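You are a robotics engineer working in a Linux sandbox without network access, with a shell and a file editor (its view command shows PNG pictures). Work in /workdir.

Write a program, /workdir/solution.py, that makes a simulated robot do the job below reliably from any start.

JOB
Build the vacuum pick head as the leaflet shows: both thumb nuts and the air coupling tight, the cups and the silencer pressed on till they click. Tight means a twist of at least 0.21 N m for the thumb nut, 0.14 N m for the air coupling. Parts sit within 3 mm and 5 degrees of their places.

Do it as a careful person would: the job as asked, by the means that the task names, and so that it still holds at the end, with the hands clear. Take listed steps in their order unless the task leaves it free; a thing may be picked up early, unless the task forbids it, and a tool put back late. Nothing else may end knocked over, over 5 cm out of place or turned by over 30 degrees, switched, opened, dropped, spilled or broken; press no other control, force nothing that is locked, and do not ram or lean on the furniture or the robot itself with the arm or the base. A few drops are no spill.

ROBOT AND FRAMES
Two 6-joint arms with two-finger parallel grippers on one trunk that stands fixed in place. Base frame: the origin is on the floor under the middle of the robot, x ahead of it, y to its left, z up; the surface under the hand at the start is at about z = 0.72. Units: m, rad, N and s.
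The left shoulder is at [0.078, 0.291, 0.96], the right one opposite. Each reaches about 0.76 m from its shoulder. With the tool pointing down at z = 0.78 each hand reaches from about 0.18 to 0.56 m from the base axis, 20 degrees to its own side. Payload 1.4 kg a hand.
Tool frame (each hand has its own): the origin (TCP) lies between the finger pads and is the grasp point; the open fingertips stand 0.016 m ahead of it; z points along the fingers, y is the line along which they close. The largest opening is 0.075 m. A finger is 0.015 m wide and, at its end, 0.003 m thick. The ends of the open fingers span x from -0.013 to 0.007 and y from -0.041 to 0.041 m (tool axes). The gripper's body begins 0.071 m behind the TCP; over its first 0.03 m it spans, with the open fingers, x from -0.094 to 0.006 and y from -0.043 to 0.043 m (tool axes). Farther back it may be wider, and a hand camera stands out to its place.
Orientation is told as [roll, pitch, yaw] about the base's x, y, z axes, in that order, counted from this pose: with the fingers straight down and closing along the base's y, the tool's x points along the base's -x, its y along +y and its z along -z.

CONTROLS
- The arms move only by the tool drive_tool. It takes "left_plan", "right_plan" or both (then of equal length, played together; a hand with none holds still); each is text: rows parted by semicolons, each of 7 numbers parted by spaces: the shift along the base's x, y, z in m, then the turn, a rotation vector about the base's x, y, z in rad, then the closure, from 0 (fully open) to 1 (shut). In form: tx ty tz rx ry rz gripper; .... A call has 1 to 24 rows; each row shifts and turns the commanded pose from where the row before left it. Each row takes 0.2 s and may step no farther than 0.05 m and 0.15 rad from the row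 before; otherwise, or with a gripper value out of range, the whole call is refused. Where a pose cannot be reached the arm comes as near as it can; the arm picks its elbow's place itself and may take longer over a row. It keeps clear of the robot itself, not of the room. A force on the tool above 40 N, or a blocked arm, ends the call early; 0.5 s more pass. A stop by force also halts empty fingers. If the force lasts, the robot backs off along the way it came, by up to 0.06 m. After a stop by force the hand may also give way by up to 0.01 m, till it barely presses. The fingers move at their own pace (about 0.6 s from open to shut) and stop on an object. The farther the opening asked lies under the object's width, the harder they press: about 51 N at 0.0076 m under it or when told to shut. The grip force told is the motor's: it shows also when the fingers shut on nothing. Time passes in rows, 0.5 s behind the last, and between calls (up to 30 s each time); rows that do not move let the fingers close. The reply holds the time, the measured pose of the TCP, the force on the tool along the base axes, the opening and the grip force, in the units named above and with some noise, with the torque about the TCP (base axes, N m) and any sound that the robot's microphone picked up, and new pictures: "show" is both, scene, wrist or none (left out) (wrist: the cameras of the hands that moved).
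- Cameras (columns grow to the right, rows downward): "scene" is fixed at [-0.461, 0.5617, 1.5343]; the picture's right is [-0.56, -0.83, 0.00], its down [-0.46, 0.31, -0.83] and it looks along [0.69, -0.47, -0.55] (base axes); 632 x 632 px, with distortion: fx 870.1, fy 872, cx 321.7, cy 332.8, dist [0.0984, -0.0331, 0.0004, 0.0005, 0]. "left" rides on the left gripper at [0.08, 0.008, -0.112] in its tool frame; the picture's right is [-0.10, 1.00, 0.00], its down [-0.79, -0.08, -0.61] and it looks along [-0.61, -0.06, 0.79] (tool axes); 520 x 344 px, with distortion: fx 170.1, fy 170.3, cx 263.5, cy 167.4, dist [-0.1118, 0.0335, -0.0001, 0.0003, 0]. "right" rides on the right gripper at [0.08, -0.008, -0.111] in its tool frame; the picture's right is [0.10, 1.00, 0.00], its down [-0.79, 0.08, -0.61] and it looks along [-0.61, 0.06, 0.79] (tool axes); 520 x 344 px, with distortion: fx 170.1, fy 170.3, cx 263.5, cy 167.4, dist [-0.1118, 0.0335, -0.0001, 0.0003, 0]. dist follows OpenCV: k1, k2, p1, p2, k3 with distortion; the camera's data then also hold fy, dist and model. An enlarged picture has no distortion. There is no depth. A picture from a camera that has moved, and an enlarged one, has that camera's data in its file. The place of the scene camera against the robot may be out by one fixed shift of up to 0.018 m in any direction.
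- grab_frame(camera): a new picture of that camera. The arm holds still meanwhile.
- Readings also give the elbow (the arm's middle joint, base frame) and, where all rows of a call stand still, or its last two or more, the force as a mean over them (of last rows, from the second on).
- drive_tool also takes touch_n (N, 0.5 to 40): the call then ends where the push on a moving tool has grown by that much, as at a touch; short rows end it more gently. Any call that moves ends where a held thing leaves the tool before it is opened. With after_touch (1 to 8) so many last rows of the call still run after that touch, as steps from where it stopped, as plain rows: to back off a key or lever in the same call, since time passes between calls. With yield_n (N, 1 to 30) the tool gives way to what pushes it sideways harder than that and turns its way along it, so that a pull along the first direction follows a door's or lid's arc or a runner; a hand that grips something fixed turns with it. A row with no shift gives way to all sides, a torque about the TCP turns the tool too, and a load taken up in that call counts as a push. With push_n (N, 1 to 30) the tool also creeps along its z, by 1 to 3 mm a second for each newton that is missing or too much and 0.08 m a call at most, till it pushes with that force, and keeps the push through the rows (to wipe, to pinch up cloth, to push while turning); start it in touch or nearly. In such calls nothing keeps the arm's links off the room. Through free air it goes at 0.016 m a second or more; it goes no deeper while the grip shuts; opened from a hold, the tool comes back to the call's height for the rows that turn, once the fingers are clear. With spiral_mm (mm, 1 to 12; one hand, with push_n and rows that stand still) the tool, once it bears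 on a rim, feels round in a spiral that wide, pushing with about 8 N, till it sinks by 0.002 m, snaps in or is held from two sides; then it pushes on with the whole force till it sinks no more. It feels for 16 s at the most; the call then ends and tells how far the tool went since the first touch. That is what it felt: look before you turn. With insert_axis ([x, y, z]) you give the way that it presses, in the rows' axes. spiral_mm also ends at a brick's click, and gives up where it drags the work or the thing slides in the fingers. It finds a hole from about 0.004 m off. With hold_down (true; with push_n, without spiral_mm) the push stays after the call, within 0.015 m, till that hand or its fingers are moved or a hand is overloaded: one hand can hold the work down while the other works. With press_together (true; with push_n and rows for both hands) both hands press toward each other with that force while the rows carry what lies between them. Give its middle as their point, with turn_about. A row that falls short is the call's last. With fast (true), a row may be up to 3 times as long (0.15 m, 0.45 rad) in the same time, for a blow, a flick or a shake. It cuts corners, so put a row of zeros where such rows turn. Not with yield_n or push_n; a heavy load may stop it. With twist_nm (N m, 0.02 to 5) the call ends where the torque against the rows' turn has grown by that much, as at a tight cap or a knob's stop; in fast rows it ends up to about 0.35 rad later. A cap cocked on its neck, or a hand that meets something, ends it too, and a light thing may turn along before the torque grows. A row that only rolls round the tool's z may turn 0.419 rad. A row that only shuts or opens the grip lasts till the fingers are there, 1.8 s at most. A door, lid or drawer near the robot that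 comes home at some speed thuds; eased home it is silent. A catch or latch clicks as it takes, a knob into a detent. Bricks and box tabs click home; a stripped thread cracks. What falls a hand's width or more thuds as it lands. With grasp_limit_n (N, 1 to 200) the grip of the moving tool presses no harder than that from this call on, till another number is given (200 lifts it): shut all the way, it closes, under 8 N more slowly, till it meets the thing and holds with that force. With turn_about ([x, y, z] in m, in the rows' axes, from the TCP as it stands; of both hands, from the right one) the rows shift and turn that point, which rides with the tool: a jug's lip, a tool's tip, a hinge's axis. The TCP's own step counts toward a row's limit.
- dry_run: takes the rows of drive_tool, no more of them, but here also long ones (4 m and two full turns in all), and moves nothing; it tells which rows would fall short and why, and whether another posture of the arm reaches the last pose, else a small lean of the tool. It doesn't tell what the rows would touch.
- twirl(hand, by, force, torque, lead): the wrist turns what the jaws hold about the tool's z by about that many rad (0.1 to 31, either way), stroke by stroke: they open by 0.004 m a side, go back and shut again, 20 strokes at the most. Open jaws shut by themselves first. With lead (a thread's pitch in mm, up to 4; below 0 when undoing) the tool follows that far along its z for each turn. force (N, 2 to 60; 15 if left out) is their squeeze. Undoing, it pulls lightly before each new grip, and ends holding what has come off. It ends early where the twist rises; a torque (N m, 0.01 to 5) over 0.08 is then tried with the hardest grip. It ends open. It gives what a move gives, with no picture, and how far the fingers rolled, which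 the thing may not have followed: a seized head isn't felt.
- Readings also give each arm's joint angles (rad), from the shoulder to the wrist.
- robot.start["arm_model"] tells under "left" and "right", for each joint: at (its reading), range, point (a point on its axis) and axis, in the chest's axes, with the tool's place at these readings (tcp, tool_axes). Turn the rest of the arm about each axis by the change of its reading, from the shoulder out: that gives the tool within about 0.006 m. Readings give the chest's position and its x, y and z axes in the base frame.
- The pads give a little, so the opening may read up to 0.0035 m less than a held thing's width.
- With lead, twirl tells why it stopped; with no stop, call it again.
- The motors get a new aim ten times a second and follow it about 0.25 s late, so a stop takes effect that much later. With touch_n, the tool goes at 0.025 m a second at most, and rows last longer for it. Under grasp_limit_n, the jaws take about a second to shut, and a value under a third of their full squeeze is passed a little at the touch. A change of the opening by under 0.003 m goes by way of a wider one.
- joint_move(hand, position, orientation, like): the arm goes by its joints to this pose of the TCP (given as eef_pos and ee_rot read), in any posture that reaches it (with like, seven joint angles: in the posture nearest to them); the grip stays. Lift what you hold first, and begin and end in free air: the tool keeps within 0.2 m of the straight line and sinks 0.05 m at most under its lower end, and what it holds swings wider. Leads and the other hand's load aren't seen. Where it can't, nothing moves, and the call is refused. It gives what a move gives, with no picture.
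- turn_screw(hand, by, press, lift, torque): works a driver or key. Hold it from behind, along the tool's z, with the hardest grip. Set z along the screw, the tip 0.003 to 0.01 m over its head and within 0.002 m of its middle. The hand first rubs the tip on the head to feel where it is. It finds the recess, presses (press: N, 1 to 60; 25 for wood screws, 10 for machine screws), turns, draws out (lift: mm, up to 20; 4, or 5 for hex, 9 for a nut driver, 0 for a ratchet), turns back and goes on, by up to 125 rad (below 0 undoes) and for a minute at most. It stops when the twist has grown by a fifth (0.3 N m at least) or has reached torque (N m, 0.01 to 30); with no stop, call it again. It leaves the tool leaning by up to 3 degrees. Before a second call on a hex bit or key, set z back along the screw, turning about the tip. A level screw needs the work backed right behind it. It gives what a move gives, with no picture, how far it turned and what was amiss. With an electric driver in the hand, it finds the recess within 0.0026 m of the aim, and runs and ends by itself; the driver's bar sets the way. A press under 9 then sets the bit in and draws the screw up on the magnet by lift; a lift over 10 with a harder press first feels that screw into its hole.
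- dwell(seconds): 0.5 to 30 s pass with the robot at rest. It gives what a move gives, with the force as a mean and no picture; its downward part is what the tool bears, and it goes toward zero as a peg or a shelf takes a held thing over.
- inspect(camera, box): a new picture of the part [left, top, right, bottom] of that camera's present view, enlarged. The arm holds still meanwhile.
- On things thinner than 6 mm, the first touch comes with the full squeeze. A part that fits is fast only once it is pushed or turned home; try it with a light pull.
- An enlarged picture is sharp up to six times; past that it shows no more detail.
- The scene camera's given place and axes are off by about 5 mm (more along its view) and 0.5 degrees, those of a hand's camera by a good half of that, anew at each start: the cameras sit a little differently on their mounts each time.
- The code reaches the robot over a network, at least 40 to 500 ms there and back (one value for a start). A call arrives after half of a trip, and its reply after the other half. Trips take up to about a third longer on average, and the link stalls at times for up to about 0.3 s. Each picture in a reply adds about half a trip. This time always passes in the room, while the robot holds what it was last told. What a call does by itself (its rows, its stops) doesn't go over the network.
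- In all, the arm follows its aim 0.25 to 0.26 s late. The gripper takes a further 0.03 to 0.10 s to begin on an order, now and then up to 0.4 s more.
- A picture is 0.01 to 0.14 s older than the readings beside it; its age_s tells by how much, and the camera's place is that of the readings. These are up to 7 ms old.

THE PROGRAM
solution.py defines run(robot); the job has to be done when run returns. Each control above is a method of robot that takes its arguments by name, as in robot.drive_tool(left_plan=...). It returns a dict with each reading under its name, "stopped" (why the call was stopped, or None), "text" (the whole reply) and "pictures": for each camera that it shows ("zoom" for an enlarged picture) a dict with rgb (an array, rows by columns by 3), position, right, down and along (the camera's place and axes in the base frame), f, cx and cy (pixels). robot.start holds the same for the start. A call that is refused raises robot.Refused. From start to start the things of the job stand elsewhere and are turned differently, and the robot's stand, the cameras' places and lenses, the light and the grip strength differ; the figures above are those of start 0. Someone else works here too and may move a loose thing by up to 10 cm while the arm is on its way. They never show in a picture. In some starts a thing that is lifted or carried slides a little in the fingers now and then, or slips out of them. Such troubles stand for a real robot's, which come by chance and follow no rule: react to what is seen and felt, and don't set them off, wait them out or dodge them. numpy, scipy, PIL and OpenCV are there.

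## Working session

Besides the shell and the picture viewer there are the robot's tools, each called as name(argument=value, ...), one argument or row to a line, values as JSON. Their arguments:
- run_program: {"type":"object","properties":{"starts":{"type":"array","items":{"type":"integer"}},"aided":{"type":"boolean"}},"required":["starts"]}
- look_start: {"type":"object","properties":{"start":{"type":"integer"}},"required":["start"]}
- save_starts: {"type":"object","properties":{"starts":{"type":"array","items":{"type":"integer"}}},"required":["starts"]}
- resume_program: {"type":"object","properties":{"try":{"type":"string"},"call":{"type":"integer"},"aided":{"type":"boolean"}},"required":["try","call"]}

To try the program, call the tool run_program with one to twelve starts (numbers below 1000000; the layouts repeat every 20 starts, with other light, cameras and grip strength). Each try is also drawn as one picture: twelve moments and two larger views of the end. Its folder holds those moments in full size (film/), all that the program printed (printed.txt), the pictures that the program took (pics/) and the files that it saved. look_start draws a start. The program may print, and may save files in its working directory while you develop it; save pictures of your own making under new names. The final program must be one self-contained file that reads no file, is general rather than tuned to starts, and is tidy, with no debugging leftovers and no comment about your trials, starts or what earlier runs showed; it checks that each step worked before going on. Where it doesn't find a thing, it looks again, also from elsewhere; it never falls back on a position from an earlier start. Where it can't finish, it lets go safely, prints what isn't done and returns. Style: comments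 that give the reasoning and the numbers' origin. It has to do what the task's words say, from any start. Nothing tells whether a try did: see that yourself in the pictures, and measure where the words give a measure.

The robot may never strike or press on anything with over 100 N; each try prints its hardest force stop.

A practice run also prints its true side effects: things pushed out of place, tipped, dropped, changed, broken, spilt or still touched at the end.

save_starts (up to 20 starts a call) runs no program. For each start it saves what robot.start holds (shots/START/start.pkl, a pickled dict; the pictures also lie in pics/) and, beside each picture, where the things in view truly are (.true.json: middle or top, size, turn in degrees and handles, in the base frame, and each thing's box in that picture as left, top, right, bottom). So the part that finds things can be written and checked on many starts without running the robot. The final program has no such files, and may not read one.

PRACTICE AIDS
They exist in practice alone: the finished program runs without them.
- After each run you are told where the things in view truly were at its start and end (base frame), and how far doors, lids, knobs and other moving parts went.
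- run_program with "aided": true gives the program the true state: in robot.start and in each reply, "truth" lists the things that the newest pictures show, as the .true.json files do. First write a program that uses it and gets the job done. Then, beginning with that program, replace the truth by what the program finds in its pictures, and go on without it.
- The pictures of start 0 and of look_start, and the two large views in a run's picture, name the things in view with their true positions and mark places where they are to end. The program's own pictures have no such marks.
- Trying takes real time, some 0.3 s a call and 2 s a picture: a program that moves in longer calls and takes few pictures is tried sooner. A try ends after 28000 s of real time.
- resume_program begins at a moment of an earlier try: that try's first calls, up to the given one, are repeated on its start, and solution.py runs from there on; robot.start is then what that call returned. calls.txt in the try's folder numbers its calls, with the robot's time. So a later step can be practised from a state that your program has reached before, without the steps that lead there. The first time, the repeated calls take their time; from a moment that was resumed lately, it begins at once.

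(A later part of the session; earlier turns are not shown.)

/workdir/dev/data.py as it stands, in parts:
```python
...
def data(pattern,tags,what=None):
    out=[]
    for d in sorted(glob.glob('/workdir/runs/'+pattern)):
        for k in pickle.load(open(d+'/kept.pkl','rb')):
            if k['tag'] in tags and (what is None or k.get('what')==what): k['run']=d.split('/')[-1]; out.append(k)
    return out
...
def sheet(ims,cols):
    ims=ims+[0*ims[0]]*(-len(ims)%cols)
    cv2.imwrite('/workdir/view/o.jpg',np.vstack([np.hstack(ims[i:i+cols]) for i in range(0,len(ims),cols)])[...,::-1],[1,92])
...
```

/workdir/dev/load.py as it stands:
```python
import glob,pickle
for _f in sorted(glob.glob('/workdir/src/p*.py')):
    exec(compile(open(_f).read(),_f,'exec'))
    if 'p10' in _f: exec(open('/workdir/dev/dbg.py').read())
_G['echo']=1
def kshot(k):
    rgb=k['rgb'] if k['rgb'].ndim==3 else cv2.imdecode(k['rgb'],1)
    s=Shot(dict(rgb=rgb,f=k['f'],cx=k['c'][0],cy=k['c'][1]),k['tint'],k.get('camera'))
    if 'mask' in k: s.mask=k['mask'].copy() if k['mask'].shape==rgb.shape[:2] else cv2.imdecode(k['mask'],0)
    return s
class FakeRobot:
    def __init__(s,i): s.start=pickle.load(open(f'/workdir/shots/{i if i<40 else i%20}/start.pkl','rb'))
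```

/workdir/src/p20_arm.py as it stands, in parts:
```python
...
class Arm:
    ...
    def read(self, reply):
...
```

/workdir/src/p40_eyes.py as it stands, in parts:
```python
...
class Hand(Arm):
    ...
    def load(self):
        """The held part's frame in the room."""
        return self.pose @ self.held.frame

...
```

```bash
cd /workdir && cat dev/data.py | head -80; cat build.py; ls dev
```

```text
exec(open('/workdir/dev/load.py').read())
SHAPES={s.name:s for s in (STEM,CUP,NUT,COUPLING,SILENCER,KEEPER,STUD)}
def data(pattern,tags,what=None):
    out=[]
    for d in sorted(glob.glob('/workdir/runs/'+pattern)):
        for k in pickle.load(open(d+'/kept.pkl','rb')):
            if k['tag'] in tags and (what is None or k.get('what')==what): k['run']=d.split('/')[-1]; out.append(k)
    return out
def draw(shot,fits,text='',size=260,pad=25):
    px=np.vstack([f.pixels for f in fits]); lo=px.min(0)-pad; hi=px.max(0)+pad; s=size/(hi-lo).max(); c=(lo+hi)/2
    M=np.array([[s,0,size/2-s*c[0]],[0,s,size/2-s*c[1]]]); im=cv2.warpAffine(shot.rgb,M,(size,size),flags=cv2.INTER_CUBIC)
    for f in fits:
        for q,g in zip(f.pixels,f.good): cv2.circle(im,tuple(int(round(x*8)) for x in M@np.r_[q,1]),6,(0,255,0) if g else (255,0,255),-1,cv2.LINE_AA,3)
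    cv2.putText(im,text,(3,14),0,.45,(255,255,0),1); return im
def sheet(ims,cols):
    ims=ims+[0*ims[0]]*(-len(ims)%cols)
    cv2.imwrite('/workdir/view/o.jpg',np.vstack([np.hstack(ims[i:i+cols]) for i in range(0,len(ims),cols)])[...,::-1],[1,92])
def krefit(k,shape,reaches=(10,6,4,3,2,2),shot=None,start=None):
    shot=shot or kshot(k)
    deck=-1 if k['tag']!='seat' else {'silencer':13,'coupling':9,'nut':1,'cup':-13,'stem':21,'keeper':-3}[shape.name]*MM
    model=lambda frame: unmasked(shot,frame,above(shape.edges(inv(frame)[:3,3]),deck),shot.mask)
    return shot,Fit(shot,k['guess'],k['prior'],model,reaches,k['frame'] if start is None else start)
def restore(k):
    J=Job(FakeRobot(int(k['run'].split('start')[1]))); B=J.bench
    def th(t):
        if not t: return None
        x=Thing(SHAPES[t[0]],t[1]); x.doubt=t[2]; return x
    J.belief.mean[:]=k['mean']; J.belief.cov[:]=k['cov']; B.loose=[th(t) for t in k['loose']]; B.fitted=[th(t) for t in k['fitted']]; B.trays=k['trays']; B.keeper_rest=k['rest']; B.walls=k['walls']; B.inland=k['inland']
    for h,(e,q,held) in zip(J.hands,k['hands']): h.eye,h.joints,h.held=e,q,th(held)
    J.hand=J.hands[k['hand']]
    for p,i in zip(J.places,k['places']): p.thing=None if i is None else B.fitted[i]
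    return J
def resurvey(run,n=1,wanted=None):
    D=data(run,('survey%d'%n,)); J=Job(FakeRobot(int(run.split('start')[1]))); J.belief.mean[:]=D[0]['mean']
    J.bench.fitted=[Thing(SHAPES[a],f) for a,f in D[0]['fitted']]
    w={s[0].shape:len(s)-sum(t.shape is s[0].shape for t in J.bench.fitted) for s in J.steps}
    J.sv=Survey([kshot(k) for k in D]); J.bench.take_stock(J.sv,wanted or w); return J
"""build.py [extra files] : development build; build.py final : the tidy file"""
import sys,glob,re,base64,zlib
final=sys.argv[1:]==['final']
parts=[open(f).read().strip('\n') for f in sorted(glob.glob('/workdir/src/p*.py'))]
parts=[p for p in parts if p]
if not final: parts[1:1]=[open('/workdir/dev/dbg.py').read()];parts+=[open(f).read() if f.endswith('.py') else '_BLOB=%r'%base64.b64encode(zlib.compress(open(f,'rb').read())) for f in sys.argv[1:]]
s='\n\n\n'.join(parts)+'\n'
if final: s=''.join(l for l in s.splitlines(True) if '#DBG' not in l)
open('/workdir/solution.py','w').write(s);compile(s,'solution.py','exec');print(len(s.splitlines()),'lines')
a1.py
a3.py
a4.py
a5.py
a6.py
a7.py
a8.py
a9.py
b1.py
b10.py
b11.py
b2.py
b3.py
b4.py
b5.py
b6.py
b7.py
b8.py
b9.py
base.py
common.py
data.py
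dbg.py
e1.py
e10.py
e11.py
e12.py
e13.py
e14.py
e15.py
e16.py
e17.py
e18.py
e19.py
e2.py
e20.py
e21.py
e22.py
e23.py
e3.py
e4.py
e5.py
e6.py
e7.py
e8.py
e9.py
ed.py
far.py
far2.py
fit0.py
jsteps.py
lay.py
load.py
planall.py
plot.py
prof.py
src_v0
steps.py
sv.py
svt.py
tau.py
truth.py
vis0.py
vis1.py
```

```bash
cd /workdir && cat src/p40*; cat dev/dbg*.py 2>/dev/null | head -120
```

```text
# ---------------------------------------------------------------- looking

class Thing:
    """A part with its frame: in the room if loose, on the manifold if fitted, on the tool if held."""

    def __init__(self, shape, frame):
        self.shape, self.frame = shape, frame
        # Until it is seen from near, a loose part is known to some millimetres, and rests on its floor.
        if shape is KEEPER:
            self.doubt = spread((4, 4, 1.5), (1, 1, 2))
        elif self.stands:
            self.doubt = spread((5, 5, 1), (0.5, 0.5, 0.1))
        else:
            self.doubt = spread_about(frame, flat_pose(*self.waist, heading(frame[:3, 2])), (5, 5, 3), (0.1, 8, 8))

    @property
    def stands(self):
        return self.frame[2, 2] > 0.9

    @property
    def waist(self):
        return carry(self.frame, UP * self.shape.waist)

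    @property
    def hull(self):
        return carry(self.frame, self.shape.hull)

    def yaws(self):
        """The two yaws of the tool at which the fingers close across it; None if any yaw will do."""
        if self.shape is KEEPER or not self.stands:
            yaw = heading(-self.frame[:3, 0 if self.shape is KEEPER else 2])
            return [yaw, yaw + math.pi]
        return None

    def suited(self, yaw):
        """Of the yaws that suit it, the nearest to this one."""
        return min(self.yaws() or [yaw], key=lambda other: abs(wrap(other - yaw)))


class Hand(Arm):
    """An arm with its camera."""

    def __init__(self, robot, side, belief):
        super().__init__(robot, side, belief)
        self.wide_view = robot.start["pictures"][side]
        self.eye = inv(self.linkage.forward(self.joints)[0]) @ camera_pose(self.wide_view)
        self.tint = table_tint(self.wide_view)
        self.held = None

    def box_round(self, points, smallest):
        """The part of the wide view that holds these points of the tool's frame."""
        whole = np.array(self.wide_view["rgb"].shape[1::-1])
        pixels = np.clip(wide_pixels(self.wide_view, carry(inv(self.eye), points)), 0, whole)
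        size = whole * np.clip((np.ptp(pixels, axis=0) / whole).max(), smallest, 1)
        corner = np.clip((pixels.min(axis=0) + pixels.max(axis=0) - size) / 2, 0, whole - size)
        return [int(v) for v in (*corner, *(corner + size))]

    def drive(self, path, opening=None, still=0, **options):
        try:
            return super().drive(path, opening, still, **options)
        finally:
            self.check_hold()

    def check_hold(self):
        if self.held and self.opening < self.held.shape.grip_radius:
            name, self.held = self.held.shape.name, None
            raise Missing(f"the {name} has slipped out of the {self.side} hand")

    def hold(self, shape, frame):
        """Notes a part's frame on the tool, turned about its own axis so that its y is the closing line."""
        spin = heading(frame[1, :2]) - math.pi / 2
        if shape is KEEPER:
            spin = math.pi * round(spin / math.pi)
        self.held = Thing(shape, frame @ flat_pose(0, 0, 0, spin))

    @property
    def load(self):
        """The held part's frame in the room."""
        return self.pose @ self.held.frame

    def holding(self, frame):
        """The tool's pose that brings the held part to this frame."""
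        return frame @ inv(self.held.frame)

    def clear_of_table(self, frame):
        """A frame for the held part, raised as far as the fingertips would reach into the table."""
        return shifted(frame, UP * max(0, TABLE - carry(self.holding(frame), TIPS)[:, 2].min()))

    def press(self, force):
        """Presses the held part down with that force, and takes all sideways strain off it."""
        self.drive(self.between(self.command, self.joints + self.effort(force, self.load[:3, 3]), 8 * MM), still=1)

    def picture(self, box):
        """That part of the view, enlarged, with the hand itself masked."""
        self.settle()
        self.check_hold()
        shot = Shot(self.call("inspect", camera=self.side, box=box)["pictures"]["zoom"], self.tint, self.camera)
        for side in (-1, 1):
            for corners in (np.vstack([FINGER[:7], FINGER_ROOT[[0, 2]]]), np.vstack([FINGER[6:], FINGER_ROOT])):
                shot.hide(carry(self.pose, finger_points(corners, self.opening, side) * MM))
        body = [(x, y, z) for x in (-94, 8) for y in (-50, 50) for z in (-130, -64)]
        shot.hide(carry(self.pose, np.array(body) * MM))
        return shot

    def look(self, points, margin=0.0, zoom=6):
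        """A picture of these points of the room, enlarged as far as they and the zoom allow."""
        points = np.reshape(points, (-1, 1, 3)) + margin * np.vstack([np.eye(3), -np.eye(3)])
        return self.picture(self.box_round(carry(inv(self.pose), points.reshape(-1, 3)), 1 / zoom))

    def face(self, point, swing, tilt, distance):
        """Brings the camera that far from a point, which then shows clear of the fingers. False if out of reach.

        swing turns the view away from the arm's own direction, tilt counts from the vertical.
        """
        yaw = self.bearing(point) + swing * DEG * self.sign
        for slant in np.arange(tilt, 62, 4) * DEG:
            axes = tool_axes(yaw, slant - 15 * DEG)
            target = pose(point + distance * leaning(yaw, slant)[:, 2] - axes @ self.eye[:3, 3], axes)
            if self.slack_at(target) > 0.03:
                self.travel(target, opening=None if self.held else FULL_OPENING)
                return True
        return False

    @property
    def camera(self):
        return self.pose @ self.eye

    def calibrate_eye(self):
        """Finds the camera's true place on the hand from the outline of the dark fingers.

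        Of pictures from several stations the brightest is kept at each pixel, so that nothing
        dark behind the fingers remains.
        """
        box = self.box_round(np.array([(0, -34, 25), (0, 34, 25), (6, -34, -30), (6, 34, -30)]) * MM, 0.3)
        pictures = []
        for x, y, z, yaw, lean in ((0.27, 0.3, 0.97, -12, 0), (0.33, 0.22, 0.98, -29, 6), (0.39, 0.12, 0.99, -12, 20)):
            station = pose((x, y * self.sign, z), tool_axes(yaw * DEG * self.sign, lean * DEG))
            self.move(station, opening=34 * MM, still=2)
            pictures.append(self.call("inspect", camera=self.side, box=box)["pictures"]["zoom"])
        brightest = np.max([picture["rgb"] for picture in pictures], axis=0)
        shot = Shot({**pictures[0], "rgb": brightest}, self.tint, self.camera)
        edges = finger_edges(self.opening)
        model = lambda frame: unmasked(shot, frame, edges, shot.mask)
        fit = Fit(shot, inv(self.eye), spread(3, 0.3), model, (24, 16, 10, 6, 4, 3, 2, 2))
        SHOW("eye", shot, [fit], step_between(inv(self.eye), fit.frame) * U6, bad=fit.share < 0.6)  #DBG
        if fit.share < 0.5:
            raise Trouble(f"the {self.side} camera does not show its fingers")
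        self.eye = inv(fit.frame)

    def sensitivity(self, thing):
        """How the pose of a thing in the camera's frame depends on the arm's unknowns."""
        errors = self.belief.mean[self.part]
        seen = inv(self.camera) @ thing
        effect = np.zeros((6, len(self.belief.mean)))
        for i, change in enumerate(np.eye(15) * 1e-5):
            camera = self.true_pose(self.joints, errors + change, self.play) @ self.eye
            effect[:, self.part.start + i] = step_between(seen, inv(camera) @ thing) / 1e-5
        return effect

    def track_manifold(self, shot, model, reaches, start=None):
        """Fits the manifold in a picture; the result is for take_in."""
        manifold = self.belief.manifold
        effect = self.sensitivity(manifold)
        effect[:2, 30:32] = manifold[:2, :2].T
        effect[5, 32] = 1
        expected = effect @ self.belief.cov @ effect.T + spread(0.2, 0.1)
        guess = inv(self.camera) @ manifold
        fit = Fit(shot, guess, expected, model, reaches, start)
        fit.evidence = effect, expected, step_between(guess, fit.frame), fit.information
        return fit
import pickle as _pk, os as _os, time as _time
np.set_printoptions(suppress=True, precision=2, linewidth=200)
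U6 = np.r_[[1e3] * 3, [1 / DEG] * 3]
_LOG = []; _SHOTS = []; _TRUTH = [None]; _CLOCK = [0.]; _TRACE = []; VERBOSE = [0]; _G = {}; _T0 = _time.process_time()
def _fmt(x): return '%.2f' % x if isinstance(x, (float, np.floating)) else np.array2string(x, precision=3 if np.abs(x).max() < .9 else 1) if isinstance(x, np.ndarray) else str(x)
def SAY(*a):
    _TRACE.append('[%d %.0fs] ' % (len(_LOG), _CLOCK[0]) + ' '.join(_fmt(x) for x in a))
    if _G.get('echo'): print(_TRACE[-1])
def LOG(arm, name, arguments, reply):
    r = {k: v for k, v in reply.items() if k not in ('pictures', 'text', 'truth')}
    if reply.get('truth'): _TRUTH[0] = reply['truth']
    _CLOCK[0] = reply.get('clock', _CLOCK[0])
    _LOG.append(dict(side=arm.side, name=name, args=arguments, reply=r, q=arm.joints.copy(), cmd=arm.command.copy(), mean=arm.belief.mean.copy()))
    t = [l for l in reply['text'].split('\n') if not l.startswith(('clock', 'left_', 'right_', 'chest', 'truth', 'left joints', 'right joints'))]
    if name != 'inspect' and (reply['stopped'] or t): SAY('REPLY', arm.side, reply['stopped'], ' | '.join(t)[:300])
def SHOW(tag, shot, fits=(), *a, bad=False):
    SAY(tag, ' '.join('%d/%.2f' % (f.hits, f.share) for f in fits), *a, 'PIC' if bad else '')
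    if tag in ('load', 'part', 'seat', 'man', 'lying') and _G.get('keep', 1):
        KEEP(tag, what=a[0], rgb=cv2.imencode('.jpg', shot.rgb, [cv2.IMWRITE_JPEG_QUALITY, 95])[1], f=shot.focal, c=shot.centre, mask=cv2.imencode('.png', shot.mask)[1], tint=shot.tint, camera=shot.camera,
             frame=fits[0].frame, guess=fits[0].guess, prior=fits[0].prior, share=fits[0].share, fitted=[(t.shape.name, t.frame) for t in _G['job'].bench.fitted])
    if not (bad or VERBOSE[0]): return
    im = cv2.resize(shot.rgb, None, fx=2, fy=2, interpolation=cv2.INTER_CUBIC)
    c = cv2.findContours(shot.mask, cv2.RETR_LIST, cv2.CHAIN_APPROX_NONE)[0]
    cv2.drawContours(im, [x * 2 for x in c], -1, (255, 255, 0), 1)
    for f in fits:
        if hasattr(f, 'pixels'):
            for q, g in zip(f.pixels, f.good): cv2.circle(im, tuple(int(round(x)) for x in (q + .5) * 2 - .5), 1, (0, 255, 0) if g else (255, 0, 255), -1)
    name = 'v%04d_%s' % (len(_LOG), tag); cv2.putText(im, name, (5, 22), 0, .8, (255, 255, 255), 2)
    cv2.imwrite(name + '.jpg', im[..., ::-1], [cv2.IMWRITE_JPEG_QUALITY, 80])
def KEEP(tag, **k): _SHOTS.append(dict(tag=tag, n=len(_LOG), **k))
def KEEP_SURVEY(job, shots):
    for s in shots: KEEP('survey%d' % job.surveys, rgb=cv2.imencode('.jpg', s.rgb, [cv2.IMWRITE_JPEG_QUALITY, 95])[1], f=s.focal, c=s.centre, mask=cv2.imencode('.png', s.mask)[1], tint=s.tint, camera=s.camera, mean=job.belief.mean.copy(), fitted=[(t.shape.name, t.frame) for t in job.bench.fitted])
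def STOCK(job):
    L = job.bench.loose
    SAY('stock', ' '.join('%s:%d' % (n, sum(t.shape.name == n for t in L)) for n in ('stem', 'keeper', 'nut', 'cup', 'coupling', 'silencer')), 'least %.2f' % min([getattr(t, 'score', 1) for t in L] + [1]), 'lying', [(t.shape.name, t.waist.round(3), t.frame[:3, 2].round(2)) for t in L if not t.stands])
def TRUE(shape, frame, r=.03):
    return [t['centre'] + [t['yaw'], t['tilt']] for t in _TRUTH[0] or [] if (shape.name if shape else 'nut') in t['name'] and norm(np.array(t['centre'][:2]) - frame[:2, 3]) < r][:2]
def DONE(job, place, height):
    m = [t['centre'][:2] + [t['yaw']] for t in _TRUTH[0] or [] if 'manifold' in t['name']]
    SAY('DONE', str(place), height * 1e3, m)
def START(job, robot): _G['job'] = job
def SAVE():
    SAY('cpu', _time.process_time() - _T0)
    open('trace.txt', 'w').write('\n'.join(_TRACE) + '\n')
    _pk.dump(_LOG, open('log.pkl', 'wb'))
    if _SHOTS: _pk.dump(_SHOTS, open('kept.pkl', 'wb'))
def STATE(job, why):
    th = lambda t: t and (t.shape.name, t.frame, t.doubt)
    b = job.bench
    KEEP('state', why=str(why), mean=job.belief.mean.copy(), cov=job.belief.cov.copy(), loose=[th(t) for t in b.loose], fitted=[th(t) for t in b.fitted], trays=b.trays, rest=b.keeper_rest,
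         walls=b.walls.astype('f4'), inland=b.inland.astype('f4'), hand=job.hands.index(job.hand), hands=[(h.eye, h.joints, th(h.held)) for h in job.hands], places=[p.thing and b.fitted.index(p.thing) for p in job.places])
```

```bash
cd /workdir && cat > dev/calls.py <<'E'
import sys,pickle,numpy as np
np.set_printoptions(suppress=True,precision=1,linewidth=200)
L=pickle.load(open('/workdir/runs/%s/log.pkl'%sys.argv[1],'rb'))
for i in range(int(sys.argv[2]),int(sys.argv[3])):
    c=L[i]; r=c['reply']; s=c['side']
    n=len(c['args'].get(s+'_plan','').split(';')) if c['name']=='drive_tool' else 0
    print(i+1,s[0],c['name'][:5],n,'%.1f'%r['clock'],np.array(r[s+'_eef_pos'])*1e3,np.degrees(r[s+'_ee_rot']),'F',np.array(r[s+'_force']),'w %.1f'%(r[s+'_gripper_width']*1e3),r[s+'_gripper_force'],r.get('heard',''),r['stopped'] or '')
E
python3 dev/calls.py 034_start33 700 719; echo; python3 dev/calls.py 034_start25 693 712; echo; python3 dev/calls.py 034_start24 674 688
```

```text
675 l dwell 0 1211.8 [540.4 201.7 806.7] [ -1.6 -18.2 -10.3] F [ 0.3 -0.2  1.3] w 40.3 0.1  Traceback (most recent call last):
  File "/workdir/dev/calls.py", line 7, in <module>
    print(i+1,s[0],c['name'][:5],n,'%.1f'%r['clock'],np.array(r[s+'_eef_pos'])*1e3,np.degrees(r[s+'_ee_rot']),'F',np.array(r[s+'_force']),'w %.1f'%(r[s+'_gripper_width']*1e3),r[s+'_gripper_force'],r.get('heard',''),r['stopped'] or '')
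                                          ~^^^^^^^^^
KeyError: 'clock'
Traceback (most recent call last):
  File "/workdir/dev/calls.py", line 7, in <module>
    print(i+1,s[0],c['name'][:5],n,'%.1f'%r['clock'],np.array(r[s+'_eef_pos'])*1e3,np.degrees(r[s+'_ee_rot']),'F',np.array(r[s+'_force']),'w %.1f'%(r[s+'_gripper_width']*1e3),r[s+'_gripper_force'],r.get('heard',''),r['stopped'] or '')
                                          ~^^^^^^^^^
KeyError: 'clock'
Traceback (most recent call last):
  File "/workdir/dev/calls.py", line 7, in <module>
    print(i+1,s[0],c['name'][:5],n,'%.1f'%r['clock'],np.array(r[s+'_eef_pos'])*1e3,np.degrees(r[s+'_ee_rot']),'F',np.array(r[s+'_force']),'w %.1f'%(r[s+'_gripper_width']*1e3),r[s+'_gripper_force'],r.get('heard',''),r['stopped'] or '')
                                          ~^^^^^^^^^
KeyError: 'clock'
```

```bash
cd /workdir && sed -i 's/^    n=len/    if "clock" not in r: print(i+1,c["name"]); continue\n    n=len/' dev/calls.py; python3 dev/calls.py 034_start33 704 719; echo; python3 dev/calls.py 034_start25 695 712; echo; python3 dev/calls.py 034_start24 676 688
```

```text
705 inspect
706 l drive 1 1228.7 [501.2   2.6 796.8] [ -2.  -15.3 -37. ] F [-0.3  0.4  1.2] w 24.5 59.5  
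707 l drive 1 1229.5 [499.6   1.5 793. ] [ -2.6 -14.7 -37.2] F [-11.    7.8  -0.5] w 24.5 60.1  
708 l drive 2 1230.6 [500.6   1.1 788.3] [ -2.3 -14.8 -37.3] F [10.6 -6.1 -1.6] w 24.5 59.9  
709 l drive 1 1231.4 [499.    1.1 785.3] [ -2.5 -14.6 -37.2] F [ 2.8 -2.  -0.4] w 24.5 60.1  
710 l drive 3 1232.7 [499.1   0.9 782. ] [ -2.5 -14.7 -37.2] F [ 0.6 -0.1  1.5] w 24.5 59.9  
711 l drive 2 1233.7 [499.    0.9 781.7] [ -2.4 -14.7 -37.2] F [1.9 0.8 3.1] w 24.5 60.7  
712 l drive 1 1234.5 [500.9   3.5 782.2] [ -2.2 -14.8 -37. ] F [-2.   0.5 -1. ] w 24.5 59.8  
713 l drive 2 1235.6 [501.    1.9 783. ] [ -2.3 -14.8 -37.1] F [-2.3  0.7  0.6] w 34.5 0.2  
714 l drive 4 1237.1 [500.8   3.5 817.2] [ -2.3 -14.2 -37.1] F [ 1.  -0.7 -0.8] w 34.5 0.1  
715 l drive 20 1242.9 [219.3 398.3 949.1] [-2.3  0.4 -2.7] F [ 1.2 -0.6 -1.1] w 34.5 0.1  
716 r drive 19 1247.5 [496.7 -12.6 822.8] [  1.2 -14.2  31.1] F [1.  0.6 0.7] w 35.9 0.1  
717 r dwell 0 1248.6 [496.8 -12.8 823. ] [  1.2 -14.2  31.1] F [-1.  -0.8  0.5] w 35.9 0.1  
718 inspect
719 r drive 1 1249.8 [494.5 -15.6 818.3] [  1.1 -13.5  31. ] F [-3.3 -2.3 -0.5] w 35.9 0.1  

696 l drive 2 1232.7 [402.6   0.4 795.8] [  4.5  -9.3 -43. ] F [-0.4 -0.1  0.5] w 24.4 50.8  
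697 l drive 2 1233.8 [403.4   1.3 789.2] [  4.5  -9.2 -42.9] F [-4.9  3.4 -0.3] w 24.4 51.3  
698 l drive 1 1234.8 [404.1   2.5 786.4] [  4.5  -9.1 -42.9] F [-1.3  0.6  0.1] w 24.4 51.1  
699 l drive 3 1236.1 [404.    1.9 782.8] [  4.5  -9.3 -42.9] F [-2.   1.2  1.5] w 24.4 50.5  
700 l drive 2 1237.2 [403.7   1.7 782.7] [  4.5  -9.3 -43.1] F [-0.5 -0.2  3.7] w 24.4 51.1  
701 l drive 2 1238.3 [402.5   0.5 782.5] [  4.5  -9.2 -42.9] F [-0.5  2.3  3. ] w 24.4 50.8  
702 l drive 2 1239.4 [403.8   1.6 782.8] [  4.5  -9.2 -43.5] F [-4.5  3.   3.1] w 24.4 51.0  
703 l drive 3 1240.7 [402.4   0.4 782.4] [  4.5  -9.  -43.3] F [-0.2  2.   4.7] w 24.4 50.7  
704 l drive 5 1242.4 [404.4   2.4 782.6] [  4.6  -9.  -43.5] F [-1.1 -0.4  3.1] w 24.4 50.8  
705 l drive 4 1243.9 [402.9   0.9 782. ] [  4.5  -8.6 -43.4] F [-1.5  1.7  6.5] w 24.4 51.1  
706 l drive 2 1245.1 [401.5   1.4 784.4] [  4.7  -8.1 -43.2] F [ 0.6  0.5 -0.4] w 24.4 51.2  
707 l drive 2 1246.4 [401.9   1.1 784.2] [  4.6  -8.3 -43.2] F [-1.5  0.9 -0.7] w 34.6 0.0  
708 l drive 4 1247.9 [401.2   2.  819.7] [  4.7  -7.5 -42.9] F [-5.5  5.2 -1.9] w 34.6 0.1  
709 l drive 19 1253.8 [220.7 409.1 951.8] [ 4.6  1.3 -0.9] F [ 1.1 -2.2  0. ] w 34.6 0.0  
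710 r drive 18 1258.2 [401.8   4.3 829.1] [ -0.3 -17.2  40.6] F [ 0.1 -0.5  2.8] w 35.8 0.1  
711 r dwell 0 1259.4 [401.7   4.3 829.4] [ -0.3 -17.2  40.6] F [-0.3  0.4  0.9] w 35.8 0.0  
712 inspect

677 l drive 1 1213.1 [534.9 198.4 798.6] [ -1.9 -17.8 -10.2] F [ 3.  -0.5  0.8] w 40.3 0.0  
678 l drive 3 1214.4 [535.8 197.2 773.4] [ -2.  -18.2 -10.1] F [0.8 0.  2.4] w 40.3 0.1  
679 l drive 2 1215.5 [533.9 197.3 765.1] [ -2.1 -17.5 -10.3] F [-2.6  0.   0.2] w 40.3 0.1  
680 l drive 2 1216.8 [536.1 197.2 765.5] [ -2.  -18.1 -10.2] F [1.1 1.5 1.9] w 24.5 54.3  
681 l drive 4 1218.4 [533.2 197.5 781.6] [ -2.  -17.1 -10.2] F [-6.4  1.6 -2.1] w 24.5 53.9  
682 l drive 2 1219.5 [531.5 198.1 817.2] [ -1.7 -16.8  -9.9] F [-0.6  0.1 -1.5] w 24.5 53.5  
683 l dwell 0 1220.7 [531.4 198.1 817.3] [ -1.8 -16.8  -9.9] F [ 0.1  0.4 -1.5] w 24.5 54.3  
684 inspect
685 l drive 12 1223.4 [482.9  72.5 879.5] [ -2.1 -17.8 -25.8] F [ 6.  -1.6  1. ] w 0.0 38.8 thud stopped in row 8 (left hand): the held thing left the tool; the commanded pose is now the measured one
686 l drive 1 1224.4 [483.5  74.1 879.4] [ -2.  -17.7 -25.6] F [ 0.4 -0.4  0.3] w 0.0 38.9  
687 l drive 2 1225.7 [483.3  74.1 879.8] [ -2.  -17.6 -25.8] F [-1.6  0.8 -0.3] w 8.0 0.1  
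688 l drive 7 1227.8 [426.7 -27.7 961.6] [ -2.2 -20.  -39.3] F [-7.2  6.3 -3.8] w 75.0 0.1  
```

```bash
cd /workdir && ls runs/034_start24/film runs/034_start24/*.jpg; tail -5 runs/034_start24/printed.txt; python3 - <<'E'
import pickle
L=pickle.load(open('/workdir/runs/034_start24/log.pkl','rb'))
print(L[684]['reply'].keys())
E
ls runs/034_start24/pics | tail -5; cat runs/034_start24/calls.txt | tail -3
```

```text
runs/034_start24/v0098_load.jpg
runs/034_start24/v0129_load.jpg
runs/034_start24/v0156_load.jpg
runs/034_start24/v0227_part.jpg
runs/034_start24/v0396_man.jpg
runs/034_start24/v0522_man.jpg
runs/034_start24/v0695_seat.jpg
runs/034_start24/v0742_seat.jpg
runs/034_start24/v0789_seat.jpg
runs/034_start24/v0836_seat.jpg
runs/034_start24/v0883_seat.jpg

runs/034_start24/film:
00_0s.png
01_47s.png
02_84s.png
03_150s.png
04_239s.png
05_371s.png
06_525s.png
07_732s.png
08_911s.png
09_1129s.png
10_1320s.png
11_1604s.png
Not yet: no coupling is found within reach.
Not yet: no coupling is found within reach.
Not yet: no coupling is found within reach.
Stopped: six tries in a row have failed.
Not done: the coupling at -32 mm along the manifold; the silencer at +32 mm along the manifold.
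dict_keys(['stopped', 'clock', 'left_eef_pos', 'left_ee_rot', 'left_force', 'left_moment', 'left_gripper_width', 'left_gripper_force', 'left_joint angles', 'left_elbow', 'right_eef_pos', 'right_ee_rot', 'right_force', 'right_moment', 'right_gripper_width', 'right_gripper_force', 'right_joint angles', 'right_elbow', "left joints allow a turn about the tool's z of", 'chest position', 'chest axes', 'heard', 'stopped in row 8 (left hand)'])
978_zoom.png
981_zoom.json
981_zoom.png
984_zoom.json
984_zoom.png
921 1598.9 s drive_tool
922 1600.0 s drive_tool
923 1603.7 s drive_tool
```

View /workdir/runs/034_start24/film.png

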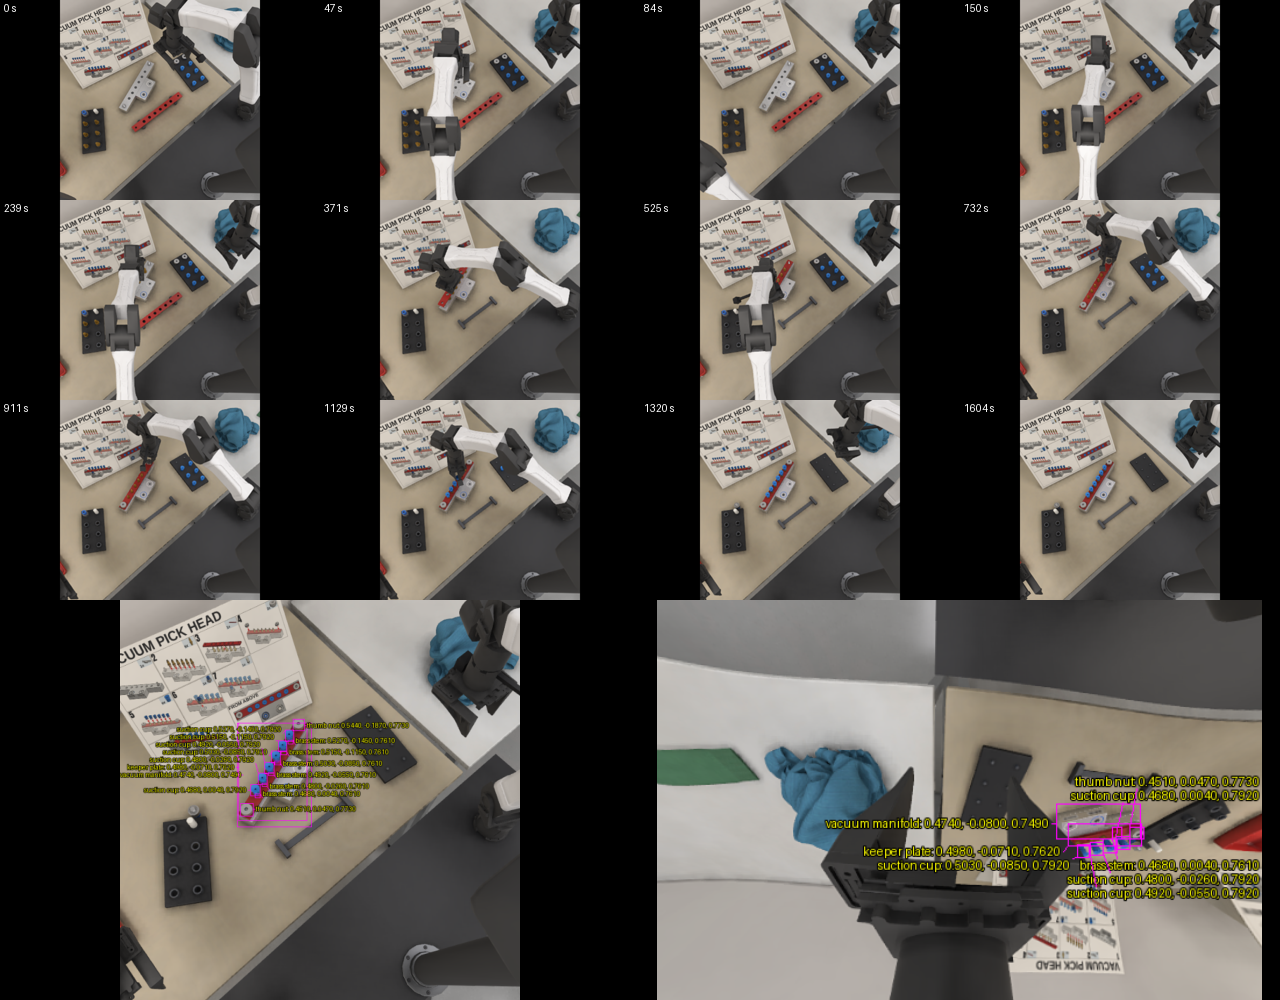

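```bash
cd /workdir && python3 - <<'E'
exec(open('/workdir/dev/data.py').read())
im=cv2.imread('runs/034_start24/film/11_1604s.png'); print(im.shape)
a=cv2.resize(im[280:400,60:220],None,fx=4,fy=4,interpolation=cv2.INTER_CUBIC)
D=data('034_start24',('survey2',))
ims=[cv2.resize(kshot(k).rgb,(400,265)) for k in D]
sheet(ims,3); o=cv2.imread('view/o.jpg'); 
pad=np.zeros((480,1200-640,3),np.uint8)
cv2.imwrite('view/o.jpg',np.vstack([np.hstack([a,pad]),o]))
E
cat src/p42*
```

```text
(400, 640, 3)
# ---------------------------------------------------------------- finding things in views from many sides

CELL = 2 * MM
PLAN = np.stack(np.meshgrid(np.arange(0.16, 0.8, CELL), np.arange(-0.5, 0.5, CELL), [0.0], indexing="ij"), axis=-1)[:, :, 0]
TRAY_TOP = TABLE + 12 * MM
TRAY_SIZE = np.array([100, 50]) * MM  # half sizes


def ramp(value, zero, one):
    return np.clip((value - zero) / (one - zero), 0, 1)


def colours_of(shot):
    """How much each pixel has of each colour. The limits lie midway between the table's and the parts'."""
    hue = shot.channels / np.maximum(shot.channels[LIGHT], 0.15)
    beige = ramp(np.maximum(np.abs(hue[METAL]), np.abs(hue[BRASS])), 0.1, 0.05)
    light = shot.channels[LIGHT]
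    if beige.mean() > 0.1:  # the camera sets its exposure anew for each picture
        light = light / np.median(light[beige > 0])
    brass, red, blue = ramp(hue[BRASS], 0.2, 0.45), ramp(hue[RED], 0.4, 0.8), ramp(hue[METAL], 0.5, 0.95)
    metal = ramp(hue[METAL], 0.04, 0.11) * (1 - blue) * ramp(light, 0.5, 0.7)
    dark = ramp(light, 0.6, 0.45) * (1 - brass) * (1 - red) * (1 - blue)
    return np.float32([dark, metal, brass, red, blue, beige * ramp(light, 0.45, 0.6)])


class Survey:
    """Pictures of the bench from many sides. A thing is where its colours agree in all of them."""

    def __init__(self, shots):
        self.shots = shots
        self.colours = [colours_of(shot) for shot in shots]

    def sample(self, index, colour, points):
        """That colour at points of the room in one picture, and whether they are in view there."""
        shot = self.shots[index]
        pixels = shot.pixels(carry(inv(shot.camera), points)).astype(np.float32)
        seen = cv2.remap(1 - shot.mask, pixels, None, cv2.INTER_NEAREST)
        return cv2.remap(self.colours[index][colour], pixels, None, cv2.INTER_LINEAR) * seen, seen

    def from_above(self, colour, height):
        """For each cell of the plan, the share of the views in which it has that colour at that height."""
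        points = PLAN + np.multiply.outer(height, UP)
        values, seen = np.sum([self.sample(i, colour, points) for i in range(len(self.shots))], axis=0)
        return values / np.maximum(seen, 2)

    def plates(self, colour, height, half_size, count):
        """The frames of so many level rectangles of that colour, with their scores (up to 1)."""
        image = self.from_above(colour, height).astype(np.float32)
        half = int(norm(half_size) / CELL) + 6
        x, y = np.mgrid[-half:half + 1, -half:half + 1] * CELL
        scores, yaws = [], np.arange(0, 180, 2) * DEG
        for yaw in yaws:
            along, across = x * math.cos(yaw) + y * math.sin(yaw), y * math.cos(yaw) - x * math.sin(yaw)
            outside = np.maximum(np.abs(along) - half_size[0], np.abs(across) - half_size[1])
            inner, outer = (outside < 0) & (outside > -12 * MM), (outside > 0) & (outside < 10 * MM)
            scores.append(cv2.filter2D(image, -1, np.float32(inner / inner.sum() - outer / outer.sum())))
        best, scores = np.argmax(scores, axis=0), np.max(scores, axis=0)
        found = []
        for _ in range(count):
            cell = np.unravel_index(scores.argmax(), scores.shape)
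            found.append((scores[cell], flat_pose(*PLAN[cell][:2], height, yaws[best[cell]])))
            scores[norm(PLAN - PLAN[cell], axis=2) < 1.5 * half_size[0]] = 0
        return found

    def hide(self, points):
        """Marks the hull of these points as explained in all pictures."""
        for shot in self.shots:
            shot.hide(points, 2)

    def agreement(self, shape, feet, axis):
        """For each guess at a part's foot: its colours within its outline, less those round it."""
        main = shape.paint[0][2]
        heights = [z for z, _, colour in shape.paint if colour == main]
        inside = [(z, r, angle, colour) for z, r, colour in shape.paint for angle in (-0.8, 0, 0.8)]
        around = [(z, np.interp(z * MM, shape.heights, shape.radii) / MM + 4, angle, main)
                  for z in set(heights) for angle in (-1.57, 1.57)]
        around += [(z, r, angle, main) for angle in (-0.4, 0, 0.4) for z, r in (
            (shape.length / MM + 3, -shape.radii[-2:].max() / MM - 3), (min(heights) - 7, shape.radius / MM + 3))]
        z, r, angle, colours = np.array(inside + around).T
        weights = np.r_[np.full(len(inside), 1 / len(inside)), np.full(len(around), -1 / len(around))]
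        spots = np.c_[z, r * np.cos(angle), r * np.sin(angle)] * MM
        total, views = np.zeros(len(feet)), np.zeros(len(feet))
        for i, shot in enumerate(self.shots):
            pixels = shot.pixels(carry(inv(shot.camera), feet + axis * shape.waist))
            shown = np.flatnonzero(((pixels > 0) & (pixels < shot.mask.shape[::-1])).all(axis=1))
            if not len(shown):
                continue
            side = unit(np.cross(axis, shot.camera[:3, 3] - feet[shown]))
            points = feet[shown, None] + spots[:, :1] * axis + spots[:, 1:] @ np.stack([np.cross(side, axis), side], axis=1)
            score, seen = 0, 0
            for colour in set(colours):
                these = colours == colour
                values, in_view = self.sample(i, int(colour), points[:, these])
                score += values @ weights[these]
                seen += in_view @ np.maximum(weights[these], 0)
            total[shown] += np.where(seen > 0.6, score / np.maximum(seen, 0.6), 0)
            views[shown] += seen > 0.6
        return total / np.maximum(views + 0.3, min(2.5, len(self.shots)))

    def centred(self, shape, frame):
        """The frame, shifted by up to 12 mm to where a part agrees best."""
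        shifts = np.mgrid[-8:9, -8:9, 0:1].reshape(3, -1).T * 1.5 * MM
        scores = self.agreement(shape, frame[:3, 3] + shifts, frame[:3, 2]) - 4 * norm(shifts, axis=1)
        return shifted(frame, shifts[scores.argmax()])

    def guesses(self, shape, floor, table):
        """The best feet and axes for a part, standing or lying, wherever its main colour shows."""
        middle, main = shape.paint[0][0] * MM, shape.paint[0][2]
        found = []
        for height, axes in ((middle, [UP]), (shape.radius, [toward(yaw * DEG) for yaw in range(0, 360, 15)])):
            image = self.from_above(main, floor + height)
            blob = cv2.blur(image, (5, 5)) - cv2.blur(image, (21, 21))
            cells = (blob > 0.12) & (cv2.dilate(image, np.ones((5, 5))) > 0.55) & table
            if not cells.any():
                continue
            spots = (PLAN[cells] + UP * (floor[cells, None] + height))[:30000]
            scores = np.array([self.agreement(shape, spots - axis * middle, axis) for axis in axes])
            best, scores = scores.argmax(axis=0), scores.max(axis=0)
            while scores.max() > 0.3:
                i = scores.argmax()
                found.append((shape, spots[i] - axes[best[i]] * middle, axes[best[i]]))
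                scores[norm(spots - spots[i], axis=1) < 12 * MM] = 0
        return found

    def parts(self, wanted, floor, table):
        """The frames of the wanted parts (shape: count). Each find explains its pixels before the next."""
        wanted = dict(wanted)
        guesses = [guess for shape in wanted if wanted[shape] for guess in self.guesses(shape, floor, table)]
        found = []
        while guesses:
            scores = [self.agreement(shape, foot[None], axis)[0] for shape, foot, axis in guesses]
            if max(scores) < 0.35:
                break
            shape, foot, axis = guesses.pop(int(np.argmax(scores)))
            found.append(Thing(shape, axis_pose(foot, axis)))
            found[-1].score = max(scores)  #DBG
            self.hide(carry(found[-1].frame, shape.hull))
            wanted[shape] -= 1
            guesses = [guess for guess in guesses if wanted[guess[0]]]
        return found
```

View /workdir/view/o.jpg

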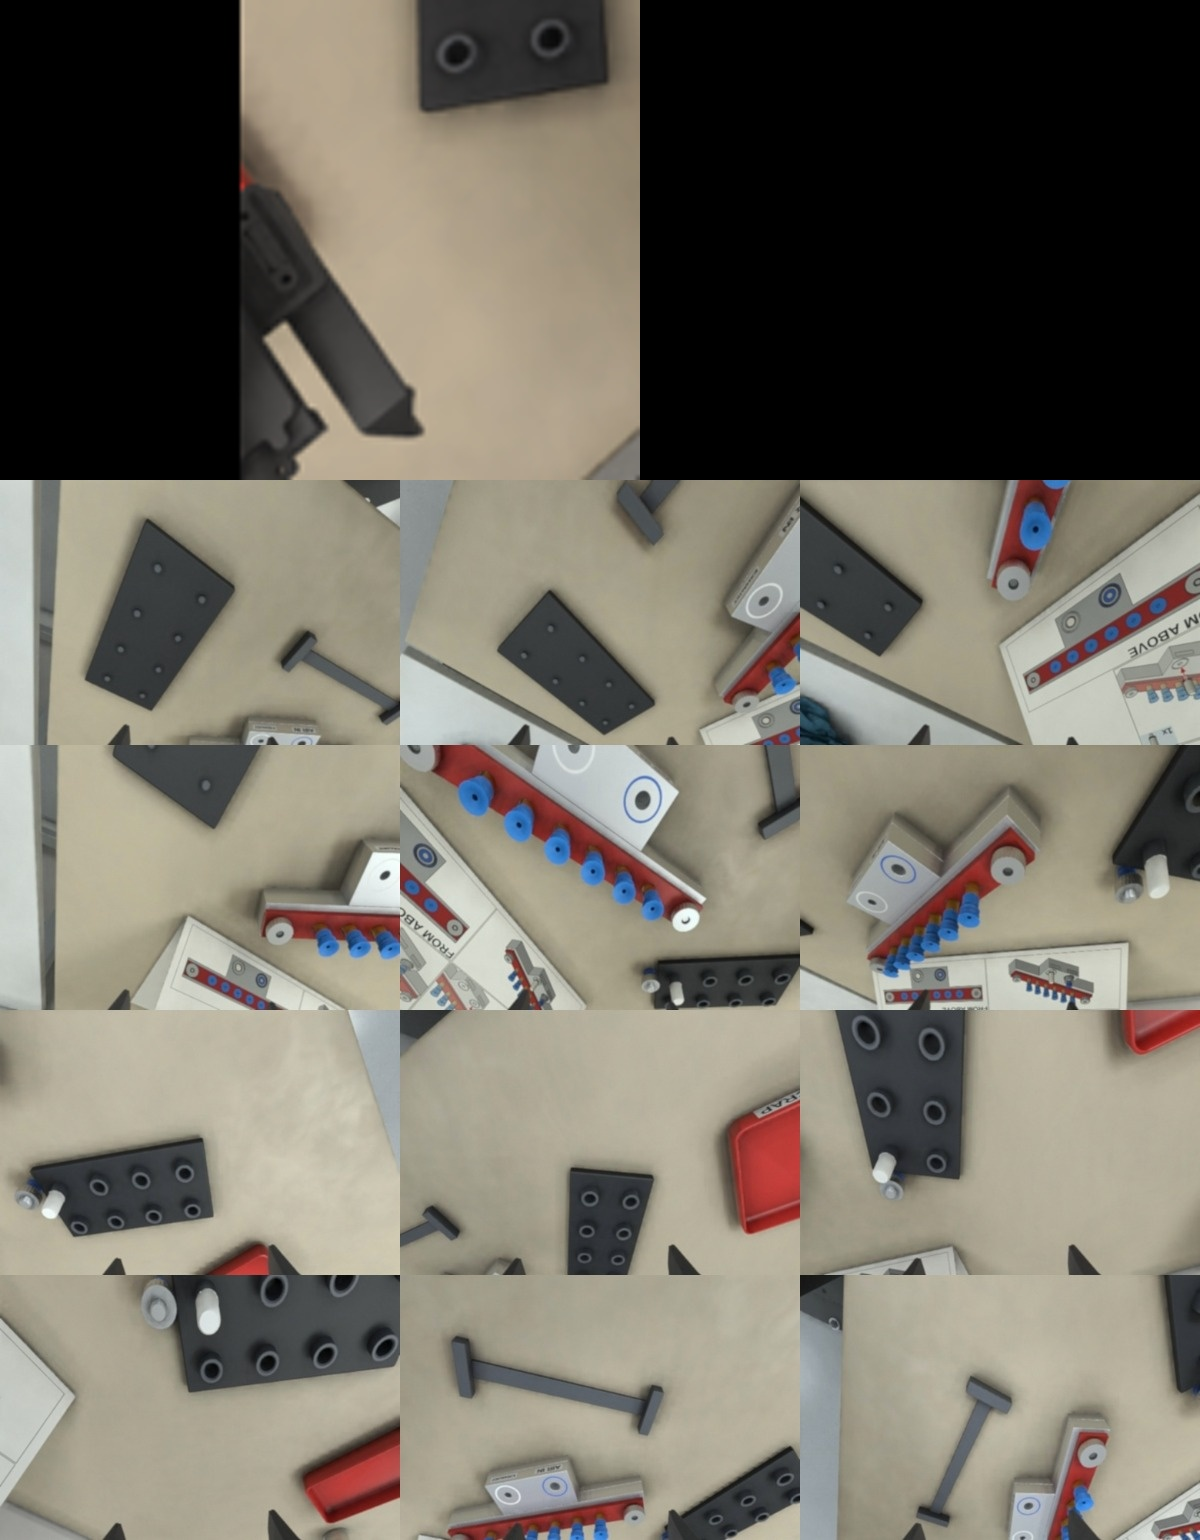

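```bash
cd /workdir && grep -n "" runs/034_start28/trace.txt | sed -n '/plan the keeper/,$p' | cut -c1-230 | head -50; echo; grep -n "" runs/034_start39/trace.txt | sed -n '/plan the keeper/,$p' | cut -c1-230 | head -24; ls runs/034_start28/*.jpg
```

```text
83:[255 358s] plan the keeper at +0 mm along the manifold left 1.56 [0.324 0.03  0.74 ] -84.00 0.00 (0.014, 0.004)
84:[258 363s] part 264/0.97 keeper [ 0.8 -1.6  2.3 -0.5 -0.2 -0.1] 
85:[261 367s] grip [ 0.137 -0.515 -0.458]
86:[266 372s] load 195/0.99 keeper [ 0.518  0.016  0.098  0.549 -0.137 -0.074] 
87:[269 378s] load 197/1.00 keeper [-0.008 -0.035  0.172  0.007  0.095  0.007] 
88:[273 384s] set down [-0.7  0.8  8.5  0.4  0.5  0.1]
89:[276 387s] plan the keeper at +0 mm along the manifold left 2.52 [0.319 0.221 0.724] 0.00 0.00 (0.014, 0.004)
90:[279 392s] part 32/0.12 keeper [ 2.  -5.3  1.  -0.  -0.7 -4.3] PIC
91:[279 392s] TROUBLE a keeper is not where it was
92:[286 400s] man 806/1.00 0.03 [-0.135 -0.04   0.644 -0.052 -0.143 -0.155] 
93:[289 405s] man 861/0.99 0.00 [-0.463  0.197 -0.168 -0.181 -0.016  0.406] 
94:[289 405s] seat 2/0.01 keeper [ 0.  -0.  21.9 -0.  -0.5  0. ] PIC
95:[326 462s] keeper [0.67, 0.48]
96:[326 462s] stock stem:0 keeper:1 nut:2 cup:6 coupling:1 silencer:1 least 0.56 lying []
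97:[326 462s] plan the keeper at +0 mm along the manifold left 2.44 [0.322 0.22  0.724] -16.00 0.00 (0.014, 0.004)
98:[330 477s] part 180/0.64 keeper [ 3.6 -2.6 -2.7  0.1 -0.1  0.7] PIC
99:[334 482s] grip [-1.   0.4 -1.8]
100:[336 485s] TROUBLE the keeper has slipped out of the left hand
101:[343 493s] man 808/1.00 0.03 [ 0.051  0.214  0.617  0.016 -0.028 -0.176] 
102:[346 498s] man 861/0.99 0.00 [ 0.282 -0.504 -0.26  -0.129  0.047  0.194] 
103:[346 498s] seat 3/0.01 keeper [ 0.  -0.  21.  -0.  -0.5  0. ] PIC
104:[383 554s] keeper [0.48, 0.49]
105:[383 554s] stock stem:0 keeper:0 nut:2 cup:6 coupling:1 silencer:1 least 0.52 lying []
106:[383 554s] TROUBLE no keeper is found within reach
107:[389 566s] man 807/1.00 0.03 [ 0.375  0.555  0.593 -0.071  0.12  -0.076] 
108:[393 578s] man 871/0.99 0.00 [ 0.2 -1.5 -0.1 -0.2  0.  -0. ] 
109:[393 578s] seat 2/0.01 keeper [-0.   0.   4.  -0.  -0.2  0. ] PIC
110:[430 635s] keeper [0.52, 0.4]
111:[430 635s] stock stem:0 keeper:1 nut:2 cup:6 coupling:1 silencer:1 least 0.59 lying []
112:[430 635s] plan the keeper at +0 mm along the manifold left 2.45 [0.318 0.218 0.724] -14.00 0.00 (0.014, 0.004)
113:[434 650s] part 98/0.37 keeper [ 2.3 -9.9  1.   0.  -0.4 -1.2] PIC
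114:[434 650s] TROUBLE a keeper is not where it was
115:[441 659s] man 807/1.00 0.03 [ 0.9  1.1  0.5  0.  -0.  -0.1] 
116:[444 664s] man 851/0.99 0.00 [ 0.5 -1.  -0.1 -0.1  0.   0.2] 
117:[444 664s] seat 4/0.02 keeper [-0.   0.   4.4 -0.  -0.2  0. ] PIC
118:[481 722s] keeper [0.44, 0.43]
119:[481 722s] stock stem:0 keeper:0 nut:2 cup:6 coupling:1 silencer:1 least 0.61 lying []
120:[481 722s] TROUBLE no keeper is found within reach
121:[487 734s] man 807/1.00 0.03 [-1.5  0.1  0.4 -0.1  0.1  0. ] 
122:[491 746s] man 867/0.99 0.00 [-0.861 -0.455  0.017 -0.006  0.008 -0.011] 
123:[491 746s] seat 2/0.01 keeper [ 0.  -0.  21.5 -0.  -0.5  0. ] PIC
124:[528 803s] keeper [0.48, 0.48]
125:[528 803s] stock stem:0 keeper:0 nut:2 cup:6 coupling:1 silencer:1 least 0.53 lying []
126:[528 803s] TROUBLE no keeper is found within reach
127:[531 817s] cpu 75.38

92:[283 353s] plan the keeper at +0 mm along the manifold left 2.02 [0.352 0.106 0.74 ] -98.00 0.00 (0.014, 0.004)
93:[287 362s] part 260/0.97 keeper [ 0.5  1.2  2.2 -0.2 -0.1 -0.1] 
94:[290 364s] grip [ 0.463  0.    -0.61 ]
95:[295 370s] load 186/0.98 keeper [ 0.436 -0.115  0.096  0.528 -0.064  0.05 ] 
96:[298 375s] load 180/1.00 keeper [ 0.3  0.   0.1  0.  -2.6 -0.1] 
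97:[302 380s] set down [ 3.  -1.8 11.6 -0.6 -0.3 -0.1]
98:[305 383s] plan the keeper at +0 mm along the manifold left 2.82 [0.303 0.278 0.724] 0.00 0.00 (0.014, 0.004)
99:[308 387s] part 249/1.00 keeper [ 0.4 -0.8 10.4 -0.  -7.4 -5.1] 
100:[311 390s] grip [ 0.137  0.005 -0.435]
101:[316 394s] load 171/1.00 keeper [ 0.163 -0.154  0.091 -0.091 -0.716  0.114] 
102:[319 398s] load 167/0.99 keeper [ 0.4 -0.  -0.1  0.1 -1.9 -0. ] 
103:[323 402s] set down [ 4.6 -1.7 11.8 -0.3 -0.5 -0. ]
104:[326 405s] plan the keeper at +0 mm along the manifold left 2.82 [0.305 0.278 0.724] 0.00 0.00 (0.014, 0.004)
105:[329 409s] part 250/1.00 keeper [ 1.   0.1 10.8 -0.1 -7.5 -4.8] 
106:[332 412s] grip [-1.2 -0.6 -0. ]
107:[337 416s] load 174/1.00 keeper [-0.077 -0.163  0.055 -0.098 -0.587  0.043] 
108:[340 420s] load 167/1.00 keeper [ 0.3  0.  -0.1  0.1 -2.  -0. ] 
109:[344 425s] set down [ 4.4 -0.8 11.8 -0.2 -0.5 -0. ]
110:[347 428s] plan the keeper at +0 mm along the manifold left 2.82 [0.304 0.279 0.724] 0.00 0.00 (0.014, 0.004)
111:[350 431s] part 249/1.00 keeper [ 0.7 -0.6 10.5 -0.  -7.4 -4.9] 
112:[353 434s] grip [ 1.4 -0.3 -0.1]
113:[358 439s] load 165/0.99 keeper [-0.421 -0.14   0.191 -0.101 -0.864 -0.042] 
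114:[361 442s] load 167/1.00 keeper [ 0.3 -0.  -0.   0.1 -1.8  0.1] 
115:[365 447s] set down [ 5.7 -2.  11.3 -0.7 -1.  -0.1]
runs/034_start28/v0279_part.jpg
runs/034_start28/v0289_seat.jpg
runs/034_start28/v0330_part.jpg
runs/034_start28/v0346_seat.jpg
runs/034_start28/v0393_seat.jpg
runs/034_start28/v0434_part.jpg
runs/034_start28/v0444_seat.jpg
runs/034_start28/v0491_seat.jpg
```

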